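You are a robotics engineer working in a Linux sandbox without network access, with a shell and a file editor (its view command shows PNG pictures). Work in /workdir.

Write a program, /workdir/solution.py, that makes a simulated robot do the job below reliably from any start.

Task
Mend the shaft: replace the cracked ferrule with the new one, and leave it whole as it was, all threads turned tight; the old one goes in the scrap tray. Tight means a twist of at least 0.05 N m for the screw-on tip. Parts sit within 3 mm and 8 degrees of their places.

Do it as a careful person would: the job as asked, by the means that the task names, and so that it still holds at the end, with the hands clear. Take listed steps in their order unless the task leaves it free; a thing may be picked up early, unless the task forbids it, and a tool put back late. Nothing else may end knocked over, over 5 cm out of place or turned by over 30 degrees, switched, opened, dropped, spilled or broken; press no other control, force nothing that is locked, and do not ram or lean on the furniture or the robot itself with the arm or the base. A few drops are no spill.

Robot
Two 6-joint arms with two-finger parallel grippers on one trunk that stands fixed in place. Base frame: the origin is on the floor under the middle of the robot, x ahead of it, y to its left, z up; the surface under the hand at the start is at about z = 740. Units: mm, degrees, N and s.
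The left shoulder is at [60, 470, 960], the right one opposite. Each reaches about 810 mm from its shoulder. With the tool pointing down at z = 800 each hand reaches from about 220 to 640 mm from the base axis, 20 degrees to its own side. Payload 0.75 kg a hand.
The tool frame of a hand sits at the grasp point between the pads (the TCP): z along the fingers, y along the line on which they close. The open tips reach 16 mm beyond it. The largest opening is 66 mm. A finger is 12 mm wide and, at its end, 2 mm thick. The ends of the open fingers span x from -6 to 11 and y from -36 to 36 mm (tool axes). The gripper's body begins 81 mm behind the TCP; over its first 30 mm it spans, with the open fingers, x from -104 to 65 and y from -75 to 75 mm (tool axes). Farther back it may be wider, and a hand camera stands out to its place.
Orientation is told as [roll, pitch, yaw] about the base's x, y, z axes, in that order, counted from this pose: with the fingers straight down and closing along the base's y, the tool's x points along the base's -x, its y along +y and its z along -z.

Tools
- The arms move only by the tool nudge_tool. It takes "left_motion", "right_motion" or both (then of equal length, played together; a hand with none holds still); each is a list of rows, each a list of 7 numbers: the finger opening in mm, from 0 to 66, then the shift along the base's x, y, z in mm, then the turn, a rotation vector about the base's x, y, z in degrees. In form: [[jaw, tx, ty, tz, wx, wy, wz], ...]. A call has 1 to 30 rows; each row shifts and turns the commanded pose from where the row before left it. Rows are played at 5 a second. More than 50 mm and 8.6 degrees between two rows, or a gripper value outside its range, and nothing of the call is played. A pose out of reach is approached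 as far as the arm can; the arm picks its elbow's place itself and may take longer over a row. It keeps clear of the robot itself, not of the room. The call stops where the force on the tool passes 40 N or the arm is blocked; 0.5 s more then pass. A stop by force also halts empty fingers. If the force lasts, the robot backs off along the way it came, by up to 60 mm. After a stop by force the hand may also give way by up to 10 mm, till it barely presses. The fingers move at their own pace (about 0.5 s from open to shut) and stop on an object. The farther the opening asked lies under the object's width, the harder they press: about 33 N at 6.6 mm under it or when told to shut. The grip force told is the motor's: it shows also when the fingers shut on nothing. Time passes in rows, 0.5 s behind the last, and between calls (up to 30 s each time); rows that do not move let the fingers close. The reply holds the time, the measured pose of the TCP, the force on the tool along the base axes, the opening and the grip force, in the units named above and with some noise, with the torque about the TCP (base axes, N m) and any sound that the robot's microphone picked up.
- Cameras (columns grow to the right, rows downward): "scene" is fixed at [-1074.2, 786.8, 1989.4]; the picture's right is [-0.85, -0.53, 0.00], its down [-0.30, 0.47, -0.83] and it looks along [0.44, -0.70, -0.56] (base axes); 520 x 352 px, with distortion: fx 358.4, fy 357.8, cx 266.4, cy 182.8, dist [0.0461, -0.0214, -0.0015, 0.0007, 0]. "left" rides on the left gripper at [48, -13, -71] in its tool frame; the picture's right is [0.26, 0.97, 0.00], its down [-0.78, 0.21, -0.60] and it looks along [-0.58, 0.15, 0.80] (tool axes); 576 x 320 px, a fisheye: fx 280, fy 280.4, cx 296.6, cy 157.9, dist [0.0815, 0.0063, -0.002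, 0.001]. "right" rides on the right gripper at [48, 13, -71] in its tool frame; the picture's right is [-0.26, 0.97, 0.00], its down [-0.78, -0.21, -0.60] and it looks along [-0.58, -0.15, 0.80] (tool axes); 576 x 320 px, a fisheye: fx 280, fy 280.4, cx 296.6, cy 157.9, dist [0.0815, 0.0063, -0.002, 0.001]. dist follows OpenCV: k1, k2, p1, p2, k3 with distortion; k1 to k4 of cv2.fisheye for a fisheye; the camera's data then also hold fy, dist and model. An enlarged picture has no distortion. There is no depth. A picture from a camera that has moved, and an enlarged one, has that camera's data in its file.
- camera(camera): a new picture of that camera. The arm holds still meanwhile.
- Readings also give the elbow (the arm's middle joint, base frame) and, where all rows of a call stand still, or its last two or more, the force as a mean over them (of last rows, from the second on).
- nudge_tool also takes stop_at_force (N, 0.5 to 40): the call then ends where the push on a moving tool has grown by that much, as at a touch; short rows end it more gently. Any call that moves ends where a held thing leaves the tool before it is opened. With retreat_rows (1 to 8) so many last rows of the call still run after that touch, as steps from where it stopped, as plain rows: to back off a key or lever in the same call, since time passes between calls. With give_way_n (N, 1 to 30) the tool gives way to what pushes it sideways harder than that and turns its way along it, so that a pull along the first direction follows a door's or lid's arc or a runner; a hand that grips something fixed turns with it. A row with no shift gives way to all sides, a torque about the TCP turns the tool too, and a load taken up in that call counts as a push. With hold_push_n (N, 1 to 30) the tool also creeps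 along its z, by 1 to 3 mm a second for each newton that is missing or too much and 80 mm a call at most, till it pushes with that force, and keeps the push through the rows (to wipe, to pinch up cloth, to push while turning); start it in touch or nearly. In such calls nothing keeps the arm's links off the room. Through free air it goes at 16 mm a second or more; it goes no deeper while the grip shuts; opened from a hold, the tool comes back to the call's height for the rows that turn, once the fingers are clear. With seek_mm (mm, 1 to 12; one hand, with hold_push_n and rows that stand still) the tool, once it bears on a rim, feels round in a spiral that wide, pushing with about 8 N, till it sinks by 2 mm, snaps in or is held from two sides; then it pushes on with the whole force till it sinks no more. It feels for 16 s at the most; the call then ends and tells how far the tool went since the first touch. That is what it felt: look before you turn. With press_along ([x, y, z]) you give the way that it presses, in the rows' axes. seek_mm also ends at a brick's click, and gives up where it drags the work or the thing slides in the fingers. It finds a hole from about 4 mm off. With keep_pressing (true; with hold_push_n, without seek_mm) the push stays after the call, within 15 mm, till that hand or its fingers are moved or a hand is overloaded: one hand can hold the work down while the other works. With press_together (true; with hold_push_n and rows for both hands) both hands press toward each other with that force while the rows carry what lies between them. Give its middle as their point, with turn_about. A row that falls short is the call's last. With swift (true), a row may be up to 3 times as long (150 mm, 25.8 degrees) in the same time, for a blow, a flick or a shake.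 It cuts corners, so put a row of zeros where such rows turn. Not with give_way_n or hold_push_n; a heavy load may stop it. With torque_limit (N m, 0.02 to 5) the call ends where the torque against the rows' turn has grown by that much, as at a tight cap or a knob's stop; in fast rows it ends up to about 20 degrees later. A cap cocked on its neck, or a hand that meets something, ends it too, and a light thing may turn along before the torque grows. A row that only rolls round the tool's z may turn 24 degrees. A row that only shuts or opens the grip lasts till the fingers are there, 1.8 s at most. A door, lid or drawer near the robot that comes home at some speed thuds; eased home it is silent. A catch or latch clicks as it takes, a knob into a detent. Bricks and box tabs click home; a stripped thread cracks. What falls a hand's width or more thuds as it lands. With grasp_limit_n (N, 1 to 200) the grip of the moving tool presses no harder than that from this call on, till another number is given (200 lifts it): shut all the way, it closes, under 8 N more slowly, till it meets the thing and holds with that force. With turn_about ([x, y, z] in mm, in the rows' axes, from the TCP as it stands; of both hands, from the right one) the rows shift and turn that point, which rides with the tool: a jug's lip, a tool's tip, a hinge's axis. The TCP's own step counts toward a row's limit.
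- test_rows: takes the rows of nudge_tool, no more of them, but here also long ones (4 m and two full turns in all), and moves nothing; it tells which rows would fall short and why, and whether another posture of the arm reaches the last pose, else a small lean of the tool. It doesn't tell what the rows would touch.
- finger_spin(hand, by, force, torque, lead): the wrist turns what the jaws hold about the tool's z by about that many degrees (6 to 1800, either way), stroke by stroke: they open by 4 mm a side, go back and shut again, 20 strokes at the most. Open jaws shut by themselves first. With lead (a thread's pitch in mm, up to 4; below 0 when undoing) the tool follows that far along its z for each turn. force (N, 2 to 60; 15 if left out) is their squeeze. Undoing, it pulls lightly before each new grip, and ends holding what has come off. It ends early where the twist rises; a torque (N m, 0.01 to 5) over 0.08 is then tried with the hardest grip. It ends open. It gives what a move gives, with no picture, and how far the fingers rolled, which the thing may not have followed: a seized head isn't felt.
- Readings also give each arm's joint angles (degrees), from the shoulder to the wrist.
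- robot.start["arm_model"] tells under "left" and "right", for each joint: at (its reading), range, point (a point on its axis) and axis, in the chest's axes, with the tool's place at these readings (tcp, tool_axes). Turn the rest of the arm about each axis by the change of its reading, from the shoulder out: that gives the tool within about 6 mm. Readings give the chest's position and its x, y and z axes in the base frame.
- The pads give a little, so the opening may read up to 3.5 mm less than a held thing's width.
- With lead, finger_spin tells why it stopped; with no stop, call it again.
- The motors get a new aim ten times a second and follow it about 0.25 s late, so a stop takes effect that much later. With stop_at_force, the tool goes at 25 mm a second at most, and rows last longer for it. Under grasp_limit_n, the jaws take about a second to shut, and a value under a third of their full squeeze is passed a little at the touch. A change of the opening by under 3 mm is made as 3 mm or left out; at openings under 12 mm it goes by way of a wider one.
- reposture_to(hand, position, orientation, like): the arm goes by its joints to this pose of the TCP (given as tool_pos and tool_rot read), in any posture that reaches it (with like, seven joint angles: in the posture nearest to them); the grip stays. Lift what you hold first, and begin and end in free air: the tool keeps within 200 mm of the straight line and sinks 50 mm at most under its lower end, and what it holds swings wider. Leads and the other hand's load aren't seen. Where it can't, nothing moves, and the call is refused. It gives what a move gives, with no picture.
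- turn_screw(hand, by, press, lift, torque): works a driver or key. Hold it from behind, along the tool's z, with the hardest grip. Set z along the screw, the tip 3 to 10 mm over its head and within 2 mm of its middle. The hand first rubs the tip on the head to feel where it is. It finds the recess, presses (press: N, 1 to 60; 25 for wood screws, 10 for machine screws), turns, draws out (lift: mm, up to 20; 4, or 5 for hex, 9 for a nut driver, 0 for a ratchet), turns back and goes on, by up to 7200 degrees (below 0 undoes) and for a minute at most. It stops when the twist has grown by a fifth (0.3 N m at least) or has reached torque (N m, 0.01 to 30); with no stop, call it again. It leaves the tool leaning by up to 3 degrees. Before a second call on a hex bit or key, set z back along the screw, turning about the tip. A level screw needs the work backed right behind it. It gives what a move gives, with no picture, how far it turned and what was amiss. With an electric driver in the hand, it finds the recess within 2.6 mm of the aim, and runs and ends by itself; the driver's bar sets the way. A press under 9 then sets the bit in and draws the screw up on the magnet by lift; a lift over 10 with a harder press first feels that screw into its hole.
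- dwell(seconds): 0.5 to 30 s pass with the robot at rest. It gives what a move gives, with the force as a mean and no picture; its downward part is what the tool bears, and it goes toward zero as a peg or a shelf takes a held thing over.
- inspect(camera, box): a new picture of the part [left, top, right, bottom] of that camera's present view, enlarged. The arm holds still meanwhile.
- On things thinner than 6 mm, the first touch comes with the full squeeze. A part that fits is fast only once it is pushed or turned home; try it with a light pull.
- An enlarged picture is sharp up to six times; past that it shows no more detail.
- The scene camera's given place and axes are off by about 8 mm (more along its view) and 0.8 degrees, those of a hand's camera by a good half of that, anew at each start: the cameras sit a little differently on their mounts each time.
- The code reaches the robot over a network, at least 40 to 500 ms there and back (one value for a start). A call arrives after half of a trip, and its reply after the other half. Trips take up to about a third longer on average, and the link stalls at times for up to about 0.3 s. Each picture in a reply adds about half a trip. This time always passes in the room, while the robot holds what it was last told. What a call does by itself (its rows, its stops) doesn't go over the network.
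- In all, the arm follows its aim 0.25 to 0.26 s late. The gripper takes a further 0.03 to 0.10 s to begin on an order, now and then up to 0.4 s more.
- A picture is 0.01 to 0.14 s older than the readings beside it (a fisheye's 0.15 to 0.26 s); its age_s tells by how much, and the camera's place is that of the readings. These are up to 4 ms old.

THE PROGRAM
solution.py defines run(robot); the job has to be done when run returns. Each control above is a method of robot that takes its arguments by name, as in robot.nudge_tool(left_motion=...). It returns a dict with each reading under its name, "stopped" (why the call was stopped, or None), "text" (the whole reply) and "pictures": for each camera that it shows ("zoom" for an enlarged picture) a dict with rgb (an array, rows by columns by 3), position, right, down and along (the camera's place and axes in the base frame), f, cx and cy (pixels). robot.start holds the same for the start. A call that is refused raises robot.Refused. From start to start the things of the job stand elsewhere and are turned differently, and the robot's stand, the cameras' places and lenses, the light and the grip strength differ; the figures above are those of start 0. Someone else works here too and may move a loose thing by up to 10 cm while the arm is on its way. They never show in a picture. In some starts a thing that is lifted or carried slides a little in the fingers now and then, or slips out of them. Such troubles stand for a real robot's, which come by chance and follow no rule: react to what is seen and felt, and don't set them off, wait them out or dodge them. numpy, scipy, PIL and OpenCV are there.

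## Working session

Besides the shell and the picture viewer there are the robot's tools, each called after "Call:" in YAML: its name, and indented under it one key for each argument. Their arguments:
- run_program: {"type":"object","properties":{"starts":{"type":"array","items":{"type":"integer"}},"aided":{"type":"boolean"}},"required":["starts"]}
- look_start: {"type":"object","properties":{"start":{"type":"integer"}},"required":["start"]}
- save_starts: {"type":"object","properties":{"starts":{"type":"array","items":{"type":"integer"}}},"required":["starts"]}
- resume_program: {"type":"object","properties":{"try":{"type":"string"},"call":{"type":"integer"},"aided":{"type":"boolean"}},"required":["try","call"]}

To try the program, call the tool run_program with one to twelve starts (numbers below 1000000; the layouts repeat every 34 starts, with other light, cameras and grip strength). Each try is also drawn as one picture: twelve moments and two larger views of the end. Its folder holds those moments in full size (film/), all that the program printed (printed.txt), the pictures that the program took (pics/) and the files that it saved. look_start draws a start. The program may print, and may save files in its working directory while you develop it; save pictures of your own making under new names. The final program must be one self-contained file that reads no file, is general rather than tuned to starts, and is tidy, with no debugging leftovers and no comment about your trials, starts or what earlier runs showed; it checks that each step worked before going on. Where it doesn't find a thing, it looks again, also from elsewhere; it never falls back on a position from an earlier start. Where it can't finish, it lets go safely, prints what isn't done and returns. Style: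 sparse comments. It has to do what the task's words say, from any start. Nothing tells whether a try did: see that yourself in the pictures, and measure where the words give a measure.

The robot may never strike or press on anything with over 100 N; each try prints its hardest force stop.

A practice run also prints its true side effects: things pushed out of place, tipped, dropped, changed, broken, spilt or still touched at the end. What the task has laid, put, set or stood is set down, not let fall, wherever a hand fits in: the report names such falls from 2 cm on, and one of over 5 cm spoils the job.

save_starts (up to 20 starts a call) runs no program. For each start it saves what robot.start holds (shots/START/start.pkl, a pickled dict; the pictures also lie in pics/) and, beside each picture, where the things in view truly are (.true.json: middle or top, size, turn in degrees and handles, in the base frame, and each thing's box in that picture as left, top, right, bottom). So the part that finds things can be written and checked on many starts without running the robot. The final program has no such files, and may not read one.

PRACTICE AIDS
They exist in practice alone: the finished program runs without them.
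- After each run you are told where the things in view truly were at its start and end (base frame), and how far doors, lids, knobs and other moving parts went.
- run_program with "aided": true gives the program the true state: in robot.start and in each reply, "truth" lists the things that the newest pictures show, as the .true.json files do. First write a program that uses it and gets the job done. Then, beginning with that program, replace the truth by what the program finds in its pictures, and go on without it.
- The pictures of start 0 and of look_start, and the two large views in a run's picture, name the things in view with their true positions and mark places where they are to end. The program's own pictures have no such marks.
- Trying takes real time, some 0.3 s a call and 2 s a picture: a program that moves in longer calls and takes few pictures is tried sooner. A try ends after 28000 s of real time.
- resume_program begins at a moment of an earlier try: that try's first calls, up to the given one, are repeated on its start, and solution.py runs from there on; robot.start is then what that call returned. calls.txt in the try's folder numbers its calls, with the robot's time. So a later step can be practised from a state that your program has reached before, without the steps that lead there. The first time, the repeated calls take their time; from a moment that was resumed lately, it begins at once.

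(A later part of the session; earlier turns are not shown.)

```bash
cd /workdir && sed -n 1,340p src/40_job.py
```

```text
# ---------------------------------------------------------------- the job

SQUEEZE, FIRM_SQUEEZE, HARDEST = 20, 28, 200
TOUCH = 5.0
TIGHT = 0.06  # the twist asked for, plus the wrist's own friction


class Job:
    def __init__(self, robot):
        self.arms = [Arm(robot, side) for side in ("left", "right")]
        self.old = Part("cracked ferrule", 80, 20, 4.35, WHITE)
        self.new = Part("new ferrule", 80, 20, 4.35, WHITE)
        self.collar = Part("collar", 100, 8, 2.75, BRASS)
        self.tip = Part("tip", 108, 12, 2.75, BLUE)
        self.parts = [self.old, self.new, self.collar, self.tip]
        self.bench = Bench(self.parts)
        self.arm = self.worker = self.arms[0]
        self.stance = None
        self.outlooks = cycle([(300, 55), (300, 20), (220, 60)])
        self.troubles = (Trouble, robot.Refused)

    # ---- moving about

    def rise(self):
        if self.arm.height < CRUISE - 10:
            self.arm.glide(aloft(self.arm.pose), 20)

    def go(self, goal, jaw=None):
        """Up, across and down."""
        arm = self.arm
        if norm(arm.miss(goal)[:2]) > 12 or norm(untwist(inverse(arm.pose) @ goal)[3:]) > 20:
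            self.rise()
            arm.jaw = arm.jaw if jaw is None else jaw
            arm.travel(aloft(goal))
        arm.jaw = arm.jaw if jaw is None else jaw
        if norm(arm.miss(goal)) > 4 and min(arm.height, height_of(goal)) < CRUISE - 1 or norm(arm.miss(goal)) > 15:
            arm.glide(goal, 15)

    def use(self, arm):
        """Hand the bench over to this arm."""
        if arm is not self.arm:
            self.rise()
            self.arm.retire()
            self.arm = arm
        if not arm.sightings:
            self.learn()

    # ---- looking

    def level(self):
        return max([80] + [part.seat + 2 * part.half for part in self.parts if part.mounted])

    def fit_block(self, block, wide=False):
        """A close picture of the block, the block's pose in the camera and the support for it."""
        arm, level = self.arm, self.level()
        shot = arm.zoom(carry(block, np.r_[rim((40, 66, 25)), rim((15, 15, 126))]), 25 if wide else 4)
        if arm.load:
            shot.cover(arm.load.outline(arm.pose @ arm.held, 0.7), 2)

        def model(eye):
            return block_edges(eye, level)

        guess = inverse(arm.eye) @ block
        if wide:
            guesses = [frame(unit(guess[:3, 3]) * depth) @ guess @ twist([0, 0, 25, x, y, z]) @ frame(-25 * UP)
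                       for depth in (-8, 8) for x in (-3, 0, 3) for y in (-3, 0, 3) for z in (-4, 0, 4)]
            fits = [fit_edges(shot, model, pose, [15, 15, 15, 5, 5, 5], (16, 12, 8, 5, 3, 2))
                    for pose in search_edges(shot, model, guesses, 130, keep=4, shrink=4)]
        else:
            fits = [fit_edges(shot, model, pose, [4, 4, 4, 1, 1, 1], anchor=guess)
                    for pose in [guess] + search_edges(shot, model, [guess], 40)]
        return (shot, *max(fits, key=lambda fit: fit[1]))

    def see_block(self):
        """Look at the block and true the arm on it."""
        for wide in (False, True):
            shot, seen, support = self.fit_block(self.bench.block, wide)
            if support > 0.6:
                self.arm.calibrate(seen, self.bench.block)
                shot.eye = self.bench.block @ inverse(seen)
                return shot
        raise Trouble("the clamp block is not in sight")

    def learn(self):
        """Calibrate the arm in use on its fingertips and on the block, seen from three sides."""
        arm, bench = self.arm, self.bench
        middle = carry(bench.block, 70 * UP)
        for swing in (0, 35, -35, 70, -70):
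            self.go(arm.viewpoint(middle, 175, swing, 6), 40)
            if not arm.find_mount():
                continue
            guess = sight_shaft(arm.look(), None if arm is self.worker else bench.block)[1]
            _, seen, support = self.fit_block(frame(guess[:3, 3], bench.block[:3, :3]), wide=True)
            if support > 0.65:
                break
        else:
            raise Trouble("the shaft was not found")
        if arm is self.worker:
            found = arm.eye @ seen
            bench.block = frame((*found[:2, 3], TABLE), turn(UP * bearing(found[:, 0])))
        arm.calibrate(seen, bench.block)
        for swing in (50, -50):
            self.go(arm.viewpoint(carry(bench.block, 70 * UP), CRUISE, swing, 20))
            self.see_block()

    def survey(self, centre, span, count):
        """Pictures that together cover the bench round a centre."""
        arm, bench = self.arm, self.bench
        cells = np.array([(x, y, TABLE) for x, y in GRID[::14, ::14].reshape(-1, 2)])
        cells = cells[(abs(cells - centre)[:, :2].max(1) < span) & (abs(cells[:, 0] - 400) < 190)
                      & (bench.clearance(cells) > -10)]
        poses = [frame((x, y, TABLE + 260), attitude(arm.outward((x, y)) + arm.sign * swing, lean))
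                 for x in (290, 360, 430) for y in centre[1] + np.arange(-240, 241, 60)
                 for swing in (-30, 0, 30, 60) for lean in (-22, -6)]
        poses = [pose for pose in poses if arm.joints_for(pose, 4) is not None and arm.sign * pose[1, 3] > -150]
        if not arm.load:
            self.rise()
            arm.set_jaw(66)
        lens, gains = arm.look(), []
        for pose in poses:
            local = carry(inverse(pose @ arm.mount), cells)
            gains.append(lens.shows(lens.project(local)) * (310 / np.linalg.norm(local, axis=1)) ** 3)
        have, shots = np.zeros(len(cells)), []
        for _ in range(min(count, len(poses))):
            best = int(np.sqrt(have + np.array(gains)).sum(1).argmax())
            have += gains.pop(best)
            self.go(poses.pop(best))
            shots.append(arm.look())
            shots[-1].cover(carry(bench.block, np.r_[rim((18, 18, 30)), rim((18, 18, 124))]), 2)
        return shots

    def map_bench(self, count=6):
        """Find the tray, the leaflet and the bare mat."""
        bench = self.bench
        shots = self.survey(bench.block[:3, 3], 300, count)
        mats = [mat for mat in map(Shot.mat_colour, shots) if mat is not None]
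        if not mats:
            raise Trouble("the bench mat was not found")
        bench.mat = np.median(mats, 0)
        ground = TopView(shots, 3)
        bench.leaflet, bench.room = ground.leaflet() or bench.leaflet, ground.room()
        score, tray = TopView(shots, 15).tray()
        bench.tray = tray if score > 0.5 else None
        return shots

    def go_and_see(self, point):
        """Go where the shaft does not hide the point, if there is such a place."""
        arm, options = self.arm, []
        for swing in (0, 45, -45):
            for pose in arm.viewpoints(point, CRUISE, swing, 4):
                if self.bench.clearance(carry(pose, HAND_CORNERS)).min() > 15:
                    sight = np.linspace(point, carry(pose, arm.mount[:3, 3]), 40)
                    sight = sight[sight[:, 2] < TABLE + 125] - self.bench.block[:3, 3]
                    options.append((-min(np.linalg.norm(sight[:, :2], axis=1).min(), 35), pose))
                    break
        if options:
            self.go(cheapest(options)[1], None if arm.load else 50)
        return bool(options)

    def examine(self, part, point):
        """Look closely for the part round a point on the bench."""
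        if not self.go_and_see(point):
            return False
        shot = self.arm.zoom(point + rim((56, 56, 0)))
        for support, pose in part.find(shot, [frame(point, axes) for axes in part.rests()], 22):
            taken = any(norm(other.pose[:2, 3] - pose[:2, 3]) < 8 for other in self.parts
                        if other is not part and other.pose is not None)
            if support > 0.6 and not taken and part.is_like(shot, pose, self.bench.mat):
                part.pose = pose
                return True
        return False

    def search(self, part, shots):
        """Examine the specks of the part's colour that these pictures show."""
        bench, view, cells = self.bench, TopView(shots, 4 + part.half), plane(4 + part.half)
        score = view.specks(part.hue) * view.bounds() * (bench.clearance(plane(0)) > 3)
        score[GRID[..., 0] > bench.block[0, 3] + 170] *= 0.3
        score[beyond(bench.block, BLOCK, cells) < 9] *= 0.3
        if bench.tray is not None:
            score[abs(beyond(bench.tray, TRAY, cells)) < 12] *= 0.4
        return any(self.examine(part, cells[cell]) for value, cell in peaks(score, 8, 20) if value > 0)

    def locate(self, part):
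        """Find a loose part: where it was last, else anywhere on the bench."""
        self.use(self.worker)
        if part.pose is not None and self.examine(part, part.pose[:3, 3]):
            return
        part.pose = None
        for arm, count in ((self.worker, 7), (self.worker, 14), (self.arms[1], 10)):
            self.use(arm)
            if self.search(part, self.map_bench(count)):
                return
        raise Trouble("the %s was not found" % part.name)

    def see_loose(self, part):
        support, pose = part.find(self.arm.zoom(part.outline(part.pose, 8)), [part.pose], 8)[0]
        if support < 0.42:
            raise Trouble("the %s is no longer where it was" % part.name)
        part.pose = pose

    def unmask(self, shot):
        """Mask no more of a picture than the fingers' ends, to see what is between them."""
        shot.clear[:] = 1
        for hull in finger_hulls(self.arm.gap + 2.5)[:2]:
            shot.cover(carry(self.arm.pose, hull), 0)
        return shot

    def see_on_shaft(self, part, low=0.0, high=None):
        """Look for the part on the shaft; gives its lift over its seat, or None."""
        shot, seat = self.unmask(self.see_block()), self.bench.seat(part)
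        high = STUD_TOP - part.seat if high is None else high
        fits = [fit_edges(shot, part.edges_on_stud, inverse(shot.eye) @ raised(seat, lift),
                          (0.15, 0.15, 2, 0.3, 0.3, 0.01), (8, 5, 3, 2)) for lift in np.arange(low, high + 0.1)]
        for seen, support in sorted(fits, key=lambda fit: -fit[1]):
            *aside, lift = (inverse(seat) @ shot.eye @ seen)[:3, 3]
            if support > 0.4 and norm(aside) < 2.5 and lift > -2 and part.has_colour(shot, shot.eye @ seen, self.bench.mat):
                part.pose = raised(seat, max(lift, 0.0))
                return float(lift)
        return None

    def check_shaft(self, part):
        """The part's lift as seen from the side, or None where it is not on the shaft."""
        self.use(self.worker)
        for swing in (0, 40):
            self.go(self.arm.viewpoint(carry(self.bench.block, 95 * UP), 145, swing, 30), 50)
            lift = self.see_on_shaft(part)
            if lift is not None:
                break
        if lift is None and part.mounted:
            part.pose = None
        part.mounted = lift is not None
        return lift

    def see_held(self):
        """Refit the pose of the part in the fingers."""
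        arm, part = self.arm, self.arm.load
        shot = self.unmask(arm.zoom(part.outline(arm.pose @ arm.held, 6)))
        back, lean = inverse(arm.mount), lean_of(arm.held)
        guesses = [back @ frame(arm.held[:3, 3] * (1, 0, 1) + slide * UP, attitude(0, lean + change).T)
                   for slide in (0, -4, 4) for change in (0, -6, 6, -12, 12, -20, 20)]
        fits = []
        for slid in guesses[:1] + search_edges(shot, part.edges, guesses, 90, keep=5):
            held = arm.mount @ slid
            guess = back @ frame(held[:3, 3], attitude(0, lean_of(held)).T)
            fits.append(fit_edges(shot, part.edges, guess, (3, 0.5, 3, 0.05, 0.7, 0.01)))
        seen, support = max(fits, key=lambda fit: fit[1] + 0.05 * (fit is fits[0]))
        if support > 0.4:
            arm.held = arm.mount @ seen
        return support > 0.4

    def is_bare(self, point, hue, radius):
        """Whether nothing but this colour shows round a point."""
        if not self.go_and_see(point):
            return False
        shot = self.arm.look()
        points = np.stack([arc(point, ring, 0, 180, 24)[:, :3] for ring in np.linspace(3, radius, 6)])
        tones = shot.tones(points, self.bench.mat)[shot.shows(shot.pixels(points))]
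        return len(tones) > 40 and (likeness(tones, hue, 0.14) > 0.37).mean() > 0.96

    # ---- handling

    def close_in(self, part, tool):
        """Bring the open fingers to their place round a part."""
        leeway = 1.0 if part.pose[2, 2] < 0.5 else 0.3 + 0.2 * part.half
        if not self.arm.settle(tool, 1.0, leeway):
            raise Trouble("the hand does not come to rest at the %s" % part.name)

    def shut(self, part, squeeze=SQUEEZE):
        self.arm.set_jaw(0, grasp_limit_n=squeeze)
        if self.arm.gap > 13.5:
            self.arm.set_jaw(0)
        if not 9 < self.arm.gap < 14.5:
            raise Trouble("the fingers missed the %s" % part.name)

    def hold(self, part):
        held = inverse(self.arm.pose) @ part.pose
        self.arm.load, self.arm.held = part, frame(held[:3, 3] * (1, 0, 1), attitude(0, lean_of(held)).T)
        part.mounted, part.pose = False, None

    def let_go(self):
        arm = self.arm
        if arm.load:
            arm.load.pose, arm.load = arm.pose @ arm.held, None
        arm.set_jaw(GRIP_OPENING - 3)

    def lower(self, goal, step, further):
        """Step straight down to the goal and this much further; gives the height left at a touch, or None."""
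        arm = self.arm
        for height in np.arange(-arm.miss(goal)[2] - step, -further - step, -step):
            arm.glide(raised(goal, height), 2, free=False)
            if arm.force[2] > TOUCH:
                return -arm.miss(goal)[2]
        return None

    def pick(self, part, tool):
        """Take a part from the bench, steering by the camera on the way down."""
        arm = self.arm
        grip = inverse(part.pose) @ tool
        height = 2 * part.depth(part.pose) + 7
        self.go(backed(tool, 55), 40)
        self.see_loose(part)
        arm.glide(backed(part.pose @ grip, height), 15)
        self.see_loose(part)
        arm.jaw = GRIP_OPENING
        arm.glide(backed(part.pose @ grip, height - 3), 3, rest=2)
        arm.glide(backed(part.pose @ grip, 2.5), 5)
        self.close_in(part, part.pose @ grip)
        self.shut(part)
        self.hold(part)
        self.rise()
        self.see_held()

    def set_down(self, tool, point):
        arm, part = self.arm, self.arm.load
        self.go(raised(tool, 20))
        self.see_held()
        tool = raised(tool, point[2] + part.depth(tool @ arm.held) - (tool @ arm.held)[2, 3])
        arm.glide(raised(tool, 5), 3)
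        self.lower(tool, 1.5, 6)
        self.let_go()
        arm.glide(raised(arm.pose, 22), 6)

    def put_away(self, into_tray=False):
        """Set the held part down in the tray or on bare mat, with a last look at the place."""
        arm, bench = self.arm, self.bench
        for last_try in (False, False, True):
            if into_tray:
                points = [] if bench.tray is None else [carry(bench.tray, TRAY_FLOOR * UP)]
            else:
                points = bench.spots({arm, self.worker})
            options = []
            for rank, point in enumerate(points):
                cost, tool = bench.placing(arm, arm.load, arm.held, point)
                options.append((cost + rank, tool, point))
            if cheapest(options)[0] < np.inf:
                _, tool, point = cheapest(options)
                if self.is_bare(point, *((STEEL, 28) if into_tray else (MAT, 18))) or last_try:
                    return self.set_down(tool, point)
            self.map_bench()
        if not into_tray:
```

```bash
cd /workdir && sed -n 341,660p src/40_job.py; cat dev/dbg.py; cat dev/mk.sh; ls dev
```

```text
            raise Trouble("there is no place for the %s" % arm.load.name)
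        self.put_away()

    def park(self, part):
        """Stand a loose part on the mat where the working arm can take it well."""
        options = []
        for arm in self.arms:
            for spot in self.bench.spots({arm, self.worker})[:3]:
                cost, tool = self.bench.grip(arm, part, spot)
                options.append((cost + 15 * (arm is not self.worker), tool, arm))
        if cheapest(options)[0] == np.inf:
            raise Trouble("no hand can get at the %s" % part.name)
        _, tool, arm = cheapest(options)
        self.use(arm)
        self.pick(part, tool)
        self.put_away()

    def fetch(self, part, point, arms):
        """Get a loose part into one of these hands so that it can be set upright at the point."""
        for _ in range(5):
            self.locate(part)
            for arm in arms:
                cost, tool = self.bench.grip(arm, part, point, self.stance[0] if part.domed else 12)
                if cost < 90:
                    self.use(arm)
                    return self.pick(part, tool)
            self.park(part)
        raise Trouble("the %s could not be taken up" % part.name)

    def reach_on_shaft(self, part, yaw, lean):
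        """Bring the open fingers round a part on the shaft."""
        arm = self.arm
        self.go(raised(grip_pose(part, yaw, lean), max(2 * part.half + 8, 124 - part.foot())), GRIP_OPENING)
        lift = part.foot() - part.seat
        if self.see_on_shaft(part, max(lift - 2, 0), lift + 1) is None:
            raise Trouble("the %s is not where it was on the shaft" % part.name)
        arm.glide(raised(grip_pose(part, yaw, lean), 2), 5)
        self.see_block()
        self.close_in(part, grip_pose(part, yaw, lean))

    def draw_off(self, part):
        """Lift the gripped part straight off the stud."""
        arm = self.arm
        start, clear = arm.pose, STUD_TOP + 8 - part.foot()
        self.hold(part)
        for height in np.linspace(0, clear, int(clear / 12) + 2)[1:]:
            arm.glide(raised(start, height), 2.5, free=False)
        self.rise()
        self.see_held()

    def put_on(self, part):
        """Lower the held part over the stud till it bears."""
        arm, bench = self.arm, self.bench
        seat, over = carry(bench.block, UP * part.seat), STUD_TOP - part.seat
        goal = None
        for _ in range(8):
            cost, tool = bench.placing(arm, part, arm.held, seat)
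            lean = wrap(2 * lean_of(arm.held)) / 2
            if cost == np.inf or part.domed and abs(lean - self.stance[0]) > 40:
                break
            yaw = self.stance[2] if part.domed and abs(lean - self.stance[0]) < 2.5 else yaw_of(tool)
            last, goal = goal, frame(seat + UP * part.half, attitude(yaw, lean)) @ frame(-arm.held[:3, 3])
            self.go(raised(goal, over + 14))
            if last is None:
                self.see_held()
                continue
            self.see_block()
            arm.settle(raised(goal, over + 5), 1.0, 1.5, 4)
            self.see_block()
            arm.settle(raised(goal, over + 3), 0.5, 1.5, 12)
            lift = self.lower(raised(goal, over), 1.5, 5.5)
            if part.domed and (lift is None or lift < -0.3):
                return
            if lift is None:
                arm.glide(raised(goal, 1), 1.5, free=False)
                self.lower(goal, 1.5, 2)
                return
            goal = None
        self.put_away()
        raise Trouble("the %s does not go onto the shaft" % part.name)

    # ---- the thread

    def stroke(self, angle):
        """Swing the hand round the shaft, following the thread if the fingers are shut."""
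        arm, block = self.arm, self.bench.block
        rise = PITCH * angle / 360 * (arm.jaw == 0)
        shares = np.linspace(0, 1, int(abs(angle) / (6 if self.stance[0] else 21)) + 2)
        if self.stance[0]:
            path = [arm.joints_for(block @ twist(share * np.r_[rise * UP, angle * UP]) @ inverse(block) @ arm.pose)
                    for share in shares[1:]]
            arm.follow([joints for joints in path if joints is not None], rest=int(arm.jaw > 0), free=arm.jaw > 0)
        else:
            aim = arm.aim(arm.joints_for(raised(arm.pose, rise)))
            arm.play([aim + np.eye(6)[5] * arm.sign * angle * share for share in shares])

    def swing_back(self, yaw):
        """Open and return to this yaw for a new grip on the tip; gives the tip's lift."""
        arm, tip = self.arm, self.tip
        lean, first, last = self.stance
        self.let_go()
        middle = (first + last) / 2
        self.stroke(yaw - middle - wrap(yaw_of(arm.pose) - middle))
        before = tip.foot() - tip.seat
        lift = self.see_on_shaft(tip, before - 3, before + 2)
        if lift is None:
            raise Trouble("the tip is not where it was on the shaft")
        self.close_in(tip, grip_pose(tip, yaw, lean))
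        return lift

    def comes_free(self):
        """Try the gripped tip with a light pull."""
        arm, tip = self.arm, self.tip
        start, before = arm.pose, tip.pose
        for height in np.arange(2, 8, 1.2):
            arm.glide(raised(start, height), 2, free=False)
            if arm.force[2] < -TOUCH - 1:
                return False
            if -arm.miss(start)[2] > 3:
                break
        low = tip.foot() - tip.seat
        lift = self.see_on_shaft(tip, low, low + 6)
        if lift is not None and lift < low + 2:
            return False
        tip.pose = raised(before, 0.4 - arm.miss(start)[2])
        return True

    def unscrew(self):
        lean, first, last = self.stance
        self.reach_on_shaft(self.tip, first, lean)
        for _ in range(int(3600 / (last - first))):
            self.shut(self.tip, FIRM_SQUEEZE if self.tip.foot() < self.tip.seat + 0.3 else SQUEEZE)
            self.stroke(last - first)
            if self.tip.foot() > self.tip.seat + 3.9 and self.comes_free():
                return self.draw_off(self.tip)
            self.swing_back(first)
        raise Trouble("the tip does not come off")

    def screw_on(self):
        """Turn the tip, which is between the fingers, down till the twist keeps over the mark."""
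        arm, tip = self.arm, self.tip
        _, first, last = self.stance
        lifts, per_turn = [tip.foot() - tip.seat], int(np.ceil(360 / (last - first)))
        excess = 0.0
        for _ in range(int(4000 / (last - first))):
            near_home = lifts[-1] < 1.6
            stalled = len(lifts) > per_turn and lifts[-1] > lifts[-1 - per_turn] - 0.3
            self.shut(tip, (HARDEST if stalled else FIRM_SQUEEZE) if near_home else SQUEEZE)
            if stalled and not near_home:
                self.lower(arm.pose, 1.0, 3)
            grip, left = carry(inverse(arm.pose), tip.pose[:3, 3]), last - first
            while left > 3 and norm((carry(arm.pose, grip) - tip.pose[:3, 3])[:2]) < 2.5:
                angle = min(left, (5 if excess else 20) if near_home or stalled else 360)
                self.stroke(-angle)
                left -= angle
                excess = max(0.0, excess + min(arm.resistance() - TIGHT, 0.05))
                if excess > 0.16:
                    self.let_go()
                    return near_home
            lifts.append(self.swing_back(last))
        return False

    # ---- the steps

    def find_shaft(self, _):
        """Look over the bench with both hands; the one nearer to the shaft does the work."""
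        sightings, (inward, yaw) = [], next(self.outlooks)
        for arm in self.arms:
            self.arm = arm
            arm.errors, arm.sightings = np.zeros(9), []
            arm.sync()
            arm.travel(frame(arm.shoulder + (260, -inward * arm.sign, 60), attitude(-yaw * arm.sign, -10)))
            sightings.append(sight_shaft(arm.look()))
        block = self.bench.block = max(sightings, key=lambda sighting: sighting[0])[1]
        self.arms.sort(key=lambda arm: norm(arm.shoulder - block[:3, 3]) - 15 * arm.sign)
        self.worker, self.arm = self.arms
        for part in (self.old, self.collar, self.tip):
            part.mounted = True
        self.use(self.worker)
        for part in (self.old, self.collar, self.tip):
            part.pose = self.bench.seat(part)
        self.stance = self.bench.stance(self.worker, self.tip)

    def take_off(self, part):
        self.use(self.worker)
        arm, bench = self.arm, self.bench
        if part.mounted and part.domed:
            self.unscrew()
        elif part.mounted:
            points = bench.spots([arm])
            if part.cracked and bench.tray is not None:
                points.insert(0, carry(bench.tray, TRAY_FLOOR * UP))
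            tools = (bench.grip(arm, part, point) for point in points)
            tool = next((tool for cost, tool in tools if cost < np.inf), None)
            if tool is None:
                raise Trouble("there is no place for the %s" % part.name)
            self.reach_on_shaft(part, yaw_of(tool), lean_of(inverse(tool)))
            self.shut(part)
            self.draw_off(part)
        if arm.load:
            self.put_away(into_tray=part.cracked)
        else:
            self.locate(part)

    def scrap(self, part):
        """See that the part is in the tray, and put it there if it is not."""
        for _ in range(4):
            if self.arm.load:
                self.put_away(into_tray=True)
            self.use(self.worker)
            for count in (6, 14):
                self.map_bench(count)
                if self.bench.tray is not None:
                    break
            else:
                raise Trouble("the scrap tray was not found")
            self.locate(part)
            if self.bench.in_tray(part):
                return
            self.fetch(part, carry(self.bench.tray, TRAY_FLOOR * UP), self.arms)
        raise Trouble("the %s does not stay in the tray" % part.name)

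    def fit(self, part):
        arm, bench = self.worker, self.bench
        if self.arm.load and self.arm is not arm:
            self.put_away()
        if not part.mounted:
            if not arm.load:
                self.fetch(part, carry(bench.block, UP * part.seat), [arm])
            self.put_on(part)
            part.mounted, part.pose, arm.load = True, arm.pose @ arm.held, None
        elif not part.domed and part.foot() > part.seat + 1.2:
            self.reach_on_shaft(part, arm.outward(part.pose[:3, 3]) + 40, 20)
            self.shut(part)
            arm.glide(raised(arm.pose, part.seat - part.foot() - 1), 1.5, free=False)
        if part.domed:
            self.tighten()
        else:
            self.let_go()
        arm.glide(raised(arm.pose, max(130 - arm.height, 5)), 6)
        lift = self.check_shaft(part)
        if lift is None or lift > 1.2:
            raise Trouble("the %s is not in its place" % part.name)

    def tighten(self):
        arm, (lean, _, last) = self.arm, self.stance
        if arm.jaw or norm(turn_vector(arm.pose[:3, :3] @ attitude(last, lean).T)) > 4:
            self.let_go()
            arm.glide(raised(arm.pose, 15), 4)
            self.reach_on_shaft(self.tip, last, lean)
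        if not self.screw_on():
            self.rise()
            self.unscrew()
            raise Trouble("the tip does not screw home")

    def recover(self, part):
        """Get into free air and see whether the part is on the shaft."""
        arm = self.arm
        if not arm.load:
            self.let_go()
        self.rise()
        arm.sync()
        if part and not arm.load and not (part.cracked and self.new.mounted or part is self.new and self.old.mounted):
            self.check_shaft(part)

    def attempt(self, step, part):
        for tries_left in range(5, -1, -1):
            try:
                if tries_left < 5:
                    self.recover(part)
                return step(part)
            except self.troubles:
                if not tries_left:
                    raise

    def leave(self):
        """Set down what is still held and take the hand clear."""
        arm = self.arm
        if arm.load:
            with suppress(*self.troubles):
                self.put_away()
        with suppress(*self.troubles):
            if arm.load:
                self.lower(raised(arm.pose, -arm.height), 3, 0)
        with suppress(*self.troubles):
            self.let_go()
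            self.rise()
            arm.retire()

    def work(self):
        steps = [("find the shaft", self.find_shaft, None),
                 ("find the new ferrule", self.locate, self.new),
                 ("unscrew the tip", self.take_off, self.tip),
                 ("take off the collar", self.take_off, self.collar),
                 ("take off the cracked ferrule", self.take_off, self.old),
                 ("put it in the scrap tray", self.scrap, self.old),
                 ("fit the new ferrule", self.fit, self.new),
                 ("fit the collar", self.fit, self.collar),
                 ("screw the tip on tight", self.fit, self.tip),
                 ("check the scrap tray", self.scrap, self.old)]
        try:
            while steps:
                self.attempt(*steps[0][1:])
                steps.pop(0)
        except self.troubles as trouble:
            print("Stopped: %s. Not done: %s." % (trouble, ", ".join(step[0] for step in steps)))
        else:
            print("The shaft is mended and the cracked ferrule is in the scrap tray.")
        self.leave()


def run(robot):
    Job(robot).work()


# ---- development hooks
import pickle as _pk, sys as _sys, traceback as _tb, time as _time
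np.set_printoptions(precision=2,suppress=True,linewidth=200)
_N=[0]; _SHOTS=[]; _LOG=[]; _R=[None]; _D=[0]
def log(*a): _LOG.append(' '*_D[0]+' '.join(str(np.round(x,2)) if isinstance(x,(float,np.floating)) else str(x) for x in a))
def draw(shot,items,tag):
    im=np.ascontiguousarray(shot.rgb[...,::-1]).astype(np.uint8)
    for (model,pose),c in zip(items,[(0,0,255),(0,255,255),(255,0,255)]):
        _,px,_=on_picture(shot,model,pose)
        for u in px[shot.shows(px)]: cv2.circle(im,tuple(int(v) for v in u*16),14,c,-1,16,4)
    cv2.imwrite('v%03d_%s.jpg'%(_R[0].n,tag),im)
def extra(r):
    return ' | '.join(l for l in r['text'].split('\n') if not l.startswith(('left_','right_','chest','time_s','left joints','right joints','truth')))[:200]
class Spy:
    def __init__(s,r): s._r=r; s.start=r.start; s.Refused=r.Refused; s.truth={t['name']:t for t in r.start.get('truth',[])}; s.n=0; s.fresh=set()
    def __getattr__(s,k):
        f=getattr(s._r,k)
        def g(**kw):
            r=f(**kw); s.n+=1
            if r.get('truth'): s.fresh={t['name'] for t in r['truth']}
            for t in r.get('truth') or []: s.truth[t['name']]=t
            return r
        return g
_NAMES={'tip':'screw-on tip','collar':'brass collar'}
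def true_of(job,part):
    n=_NAMES.get(part.name,part.name); t=_R[0].truth.get(n)
    if t is None or not hasattr(job,'_S'): return None
    return carry(job.bench.block,np.array(t['centre'])-(*job._S,TABLE)),t['tilt'],t['yaw'],n in _R[0].fresh
def versus(job,part,pose):
    t=true_of(job,part)
    return '' if t is None or pose is None else 'ERR %s tilt %s yaw %s%s'%(pose[:3,3]-t[0],t[1],t[2],'' if t[3] else ' stale')
_J=[None]
def hook(cls,name,after=None,before=None):
    f=getattr(cls,name)
    def g(self,*a,**k):
        if before: before(self,*a,**k)
        _D[0]+=bool(before)
        try: r=f(self,*a,**k)
        finally: _D[0]-=bool(before)
        if after: after(self,r,*a,**k)
        return r
    setattr(cls,name,g)
def _note(a,r,reply):
    j=_J[0]; s=a.side
    if j is None: return
    o=j.bench.block[:3,3] if j.bench.block is not None else 0
    log('#%d %.0fs'%(_R[0].n,reply['time_s']),s[0],carry(a.pose,(0,0,16))-o,'y%.0f l%.1f'%(wrap(bearing(a.pose[:,1])-90),lean_of(inverse(a.pose))),'F',a.force,'M',reply[s+'_moment'],'g',a.gap,reply[s+'_grasp_force'],extra(reply))
hook(Arm,'note',_note)
hook(Arm,'_shot',lambda a,r,picture:_SHOTS.append(dict(n=_R[0].n,picture={k:v for k,v in picture.items() if k!='rgb'},joints=a.joints,gap=a.gap,side=a.side,mount=a.mount,errors=a.errors.copy(),held=a.held,load=a.load and a.load.name,block=_J[0].bench.block,truth=dict(_R[0].truth))))
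hook(Arm,'find_mount',lambda a,r:log('MOUNT',r,untwist(a.mount)))
def _fb(j,r,block,wide=False):
    t=frame(110*UP); log('BLOCK #%d'%_R[0].n,'wide'*wide,r[2],untwist(inverse(block@t)@j.arm.eye@r[1]@t))
    if r[2]<.7: draw(r[0],[(lambda e:block_edges(e,j.level()),r[1])],'block')
hook(Job,'fit_block',_fb)
_F=[]
_fe=fit_edges
def fit_edges(shot,model,*a,**k):
    r=_fe(shot,model,*a,**k)
    if not _F or _F[0][0] is not shot or _F[0][1]!=model: _F.clear()
    _F.append((shot,model,*r)); return r
def _best(tag):
    b=max(_F,key=lambda f:f[3]); draw(b[0],[(b[1],b[2])],tag); return b[3]
def _looks(p):
    b=max(_F,key=lambda f:f[3]); a=(b[0],b[0].eye@b[2],_J[0].bench.mat); return 'col%d cr%d'%(p.has_colour(*a),p.shows_crack(*a))
hook(Part,'find',lambda p,r,shot,g,reach:log('FIND #%d'%_R[0].n,p.name,_best('find'),r[0][1][:3,3],'tilt',tilt_of(r[0][1]),_looks(p),versus(_J[0],p,r[0][1])))
hook(Job,'see_held',lambda j,r:log('HELD #%d'%_R[0].n,_best('held'),j.arm.held[:3,3],lean_of(j.arm.held),'tilt',tilt_of(j.arm.pose@j.arm.held),versus(j,j.arm.load,j.arm.pose@j.arm.held)))
hook(Arm,'resistance',lambda a,r:log('RESIST','%.3f'%r))
hook(Job,'map_bench',lambda j,r,*a:log('MAP tray',None if j.bench.tray is None else (j.bench.tray[:2,3],versus(j,Part('scrap tray',0,0,0,0),j.bench.tray),round(bearing(j.bench.tray[:,0]))),j.bench.leaflet and j.bench.leaflet[0][:2,3]))
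hook(Job,'see_on_shaft',lambda j,r,part,*a:log('LIFT #%d'%_R[0].n,part.name,r,'sup',_best('lift'),_looks(part),versus(j,part,raised(j.bench.seat(part),r or 0))))
hook(Job,'hold',lambda j,r,part:log('HOLD',j.arm.held[:3,3],lean_of(j.arm.held)))
def _fmt(v): return v.name if isinstance(v,Part) else v.side if isinstance(v,Arm) else v[:3,3] if isinstance(v,np.ndarray) and v.shape==(4,4) else '..' if isinstance(v,list) else v
for _n,_f in list(vars(Job).items()):
    if callable(_f) and _n not in('__init__','rise','go','level','fit_block','see_block','see_held','see_on_shaft','unmask','close_in','let_go','work','attempt','hold','go_and_see','use','shut','stroke'):
        hook(Job,_n,lambda j,r,*a,_n=_n,**k:r is None or log('<',_n,_fmt(r)),lambda j,*a,_n=_n,**k:log('>',_n,*map(_fmt,a)))
def _init(j,r,robot):
    _J[0]=j
    if 'cracked ferrule' in robot.truth: j._S=robot.truth['cracked ferrule']['centre'][:2]
hook(Job,'__init__',_init)
def _fs(j,r,*a):
    if 'cracked ferrule' in _R[0].truth: j._S=_R[0].truth['cracked ferrule']['centre'][:2]
    log('STANCE',j.stance,j.bench.block[:3,3],bearing(j.bench.block[:,0]),j.arm.errors)
hook(Job,'find_shaft',_fs)
_ti=Trouble.__init__
def _trouble(s,*a): log('TROUBLE',*a); print('#%d'%_R[0].n,'trouble:',*a); _ti(s,*a)
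Trouble.__init__=_trouble
_run=run
def run(robot):
    _R[0]=Spy(robot); t=_time.process_time()
    try: _run(_R[0])
    except Exception: log(_tb.format_exc()); print(_tb.format_exc()[-300:])
    finally:
        log('TRIM',[a.trim for a in _J[0].arms]); print('calls',_R[0].n,'sim',max(a.reply['time_s'] for a in _J[0].arms),'cpu',round(_time.process_time()-t))
        open('log.txt','w').write('\n'.join(_LOG)+'\n'); _pk.dump(_SHOTS,open('shots.pkl','wb'))
#!/bin/bash
cd /workdir; cat src/*.py dev/dbg.py $1 > solution.py; python3 -m py_compile solution.py
base.py
dbg.py
ed.py
exp1.py
exp2.py
exp3.py
exp4.py
exp5.py
exp6.py
exp7.py
exp8.py
exp_common.py
ffit.py
geo.py
geo2.py
geo3.py
geo4.py
grid.py
kfit.py
kin.py
lg.sh
loops.py
mk.sh
mont.py
mos.py
mounts.pkl
off.py
plot.py
poses.pkl
sagfit.py
simarm.py
sk.sh
stats.py
t1.py
t2.py
t3.py
t4.py
t5.py
tight.py
tile.py
tools_list.py
```

```bash
cd /workdir && dev/mk.sh
```

```text
(no output)
```

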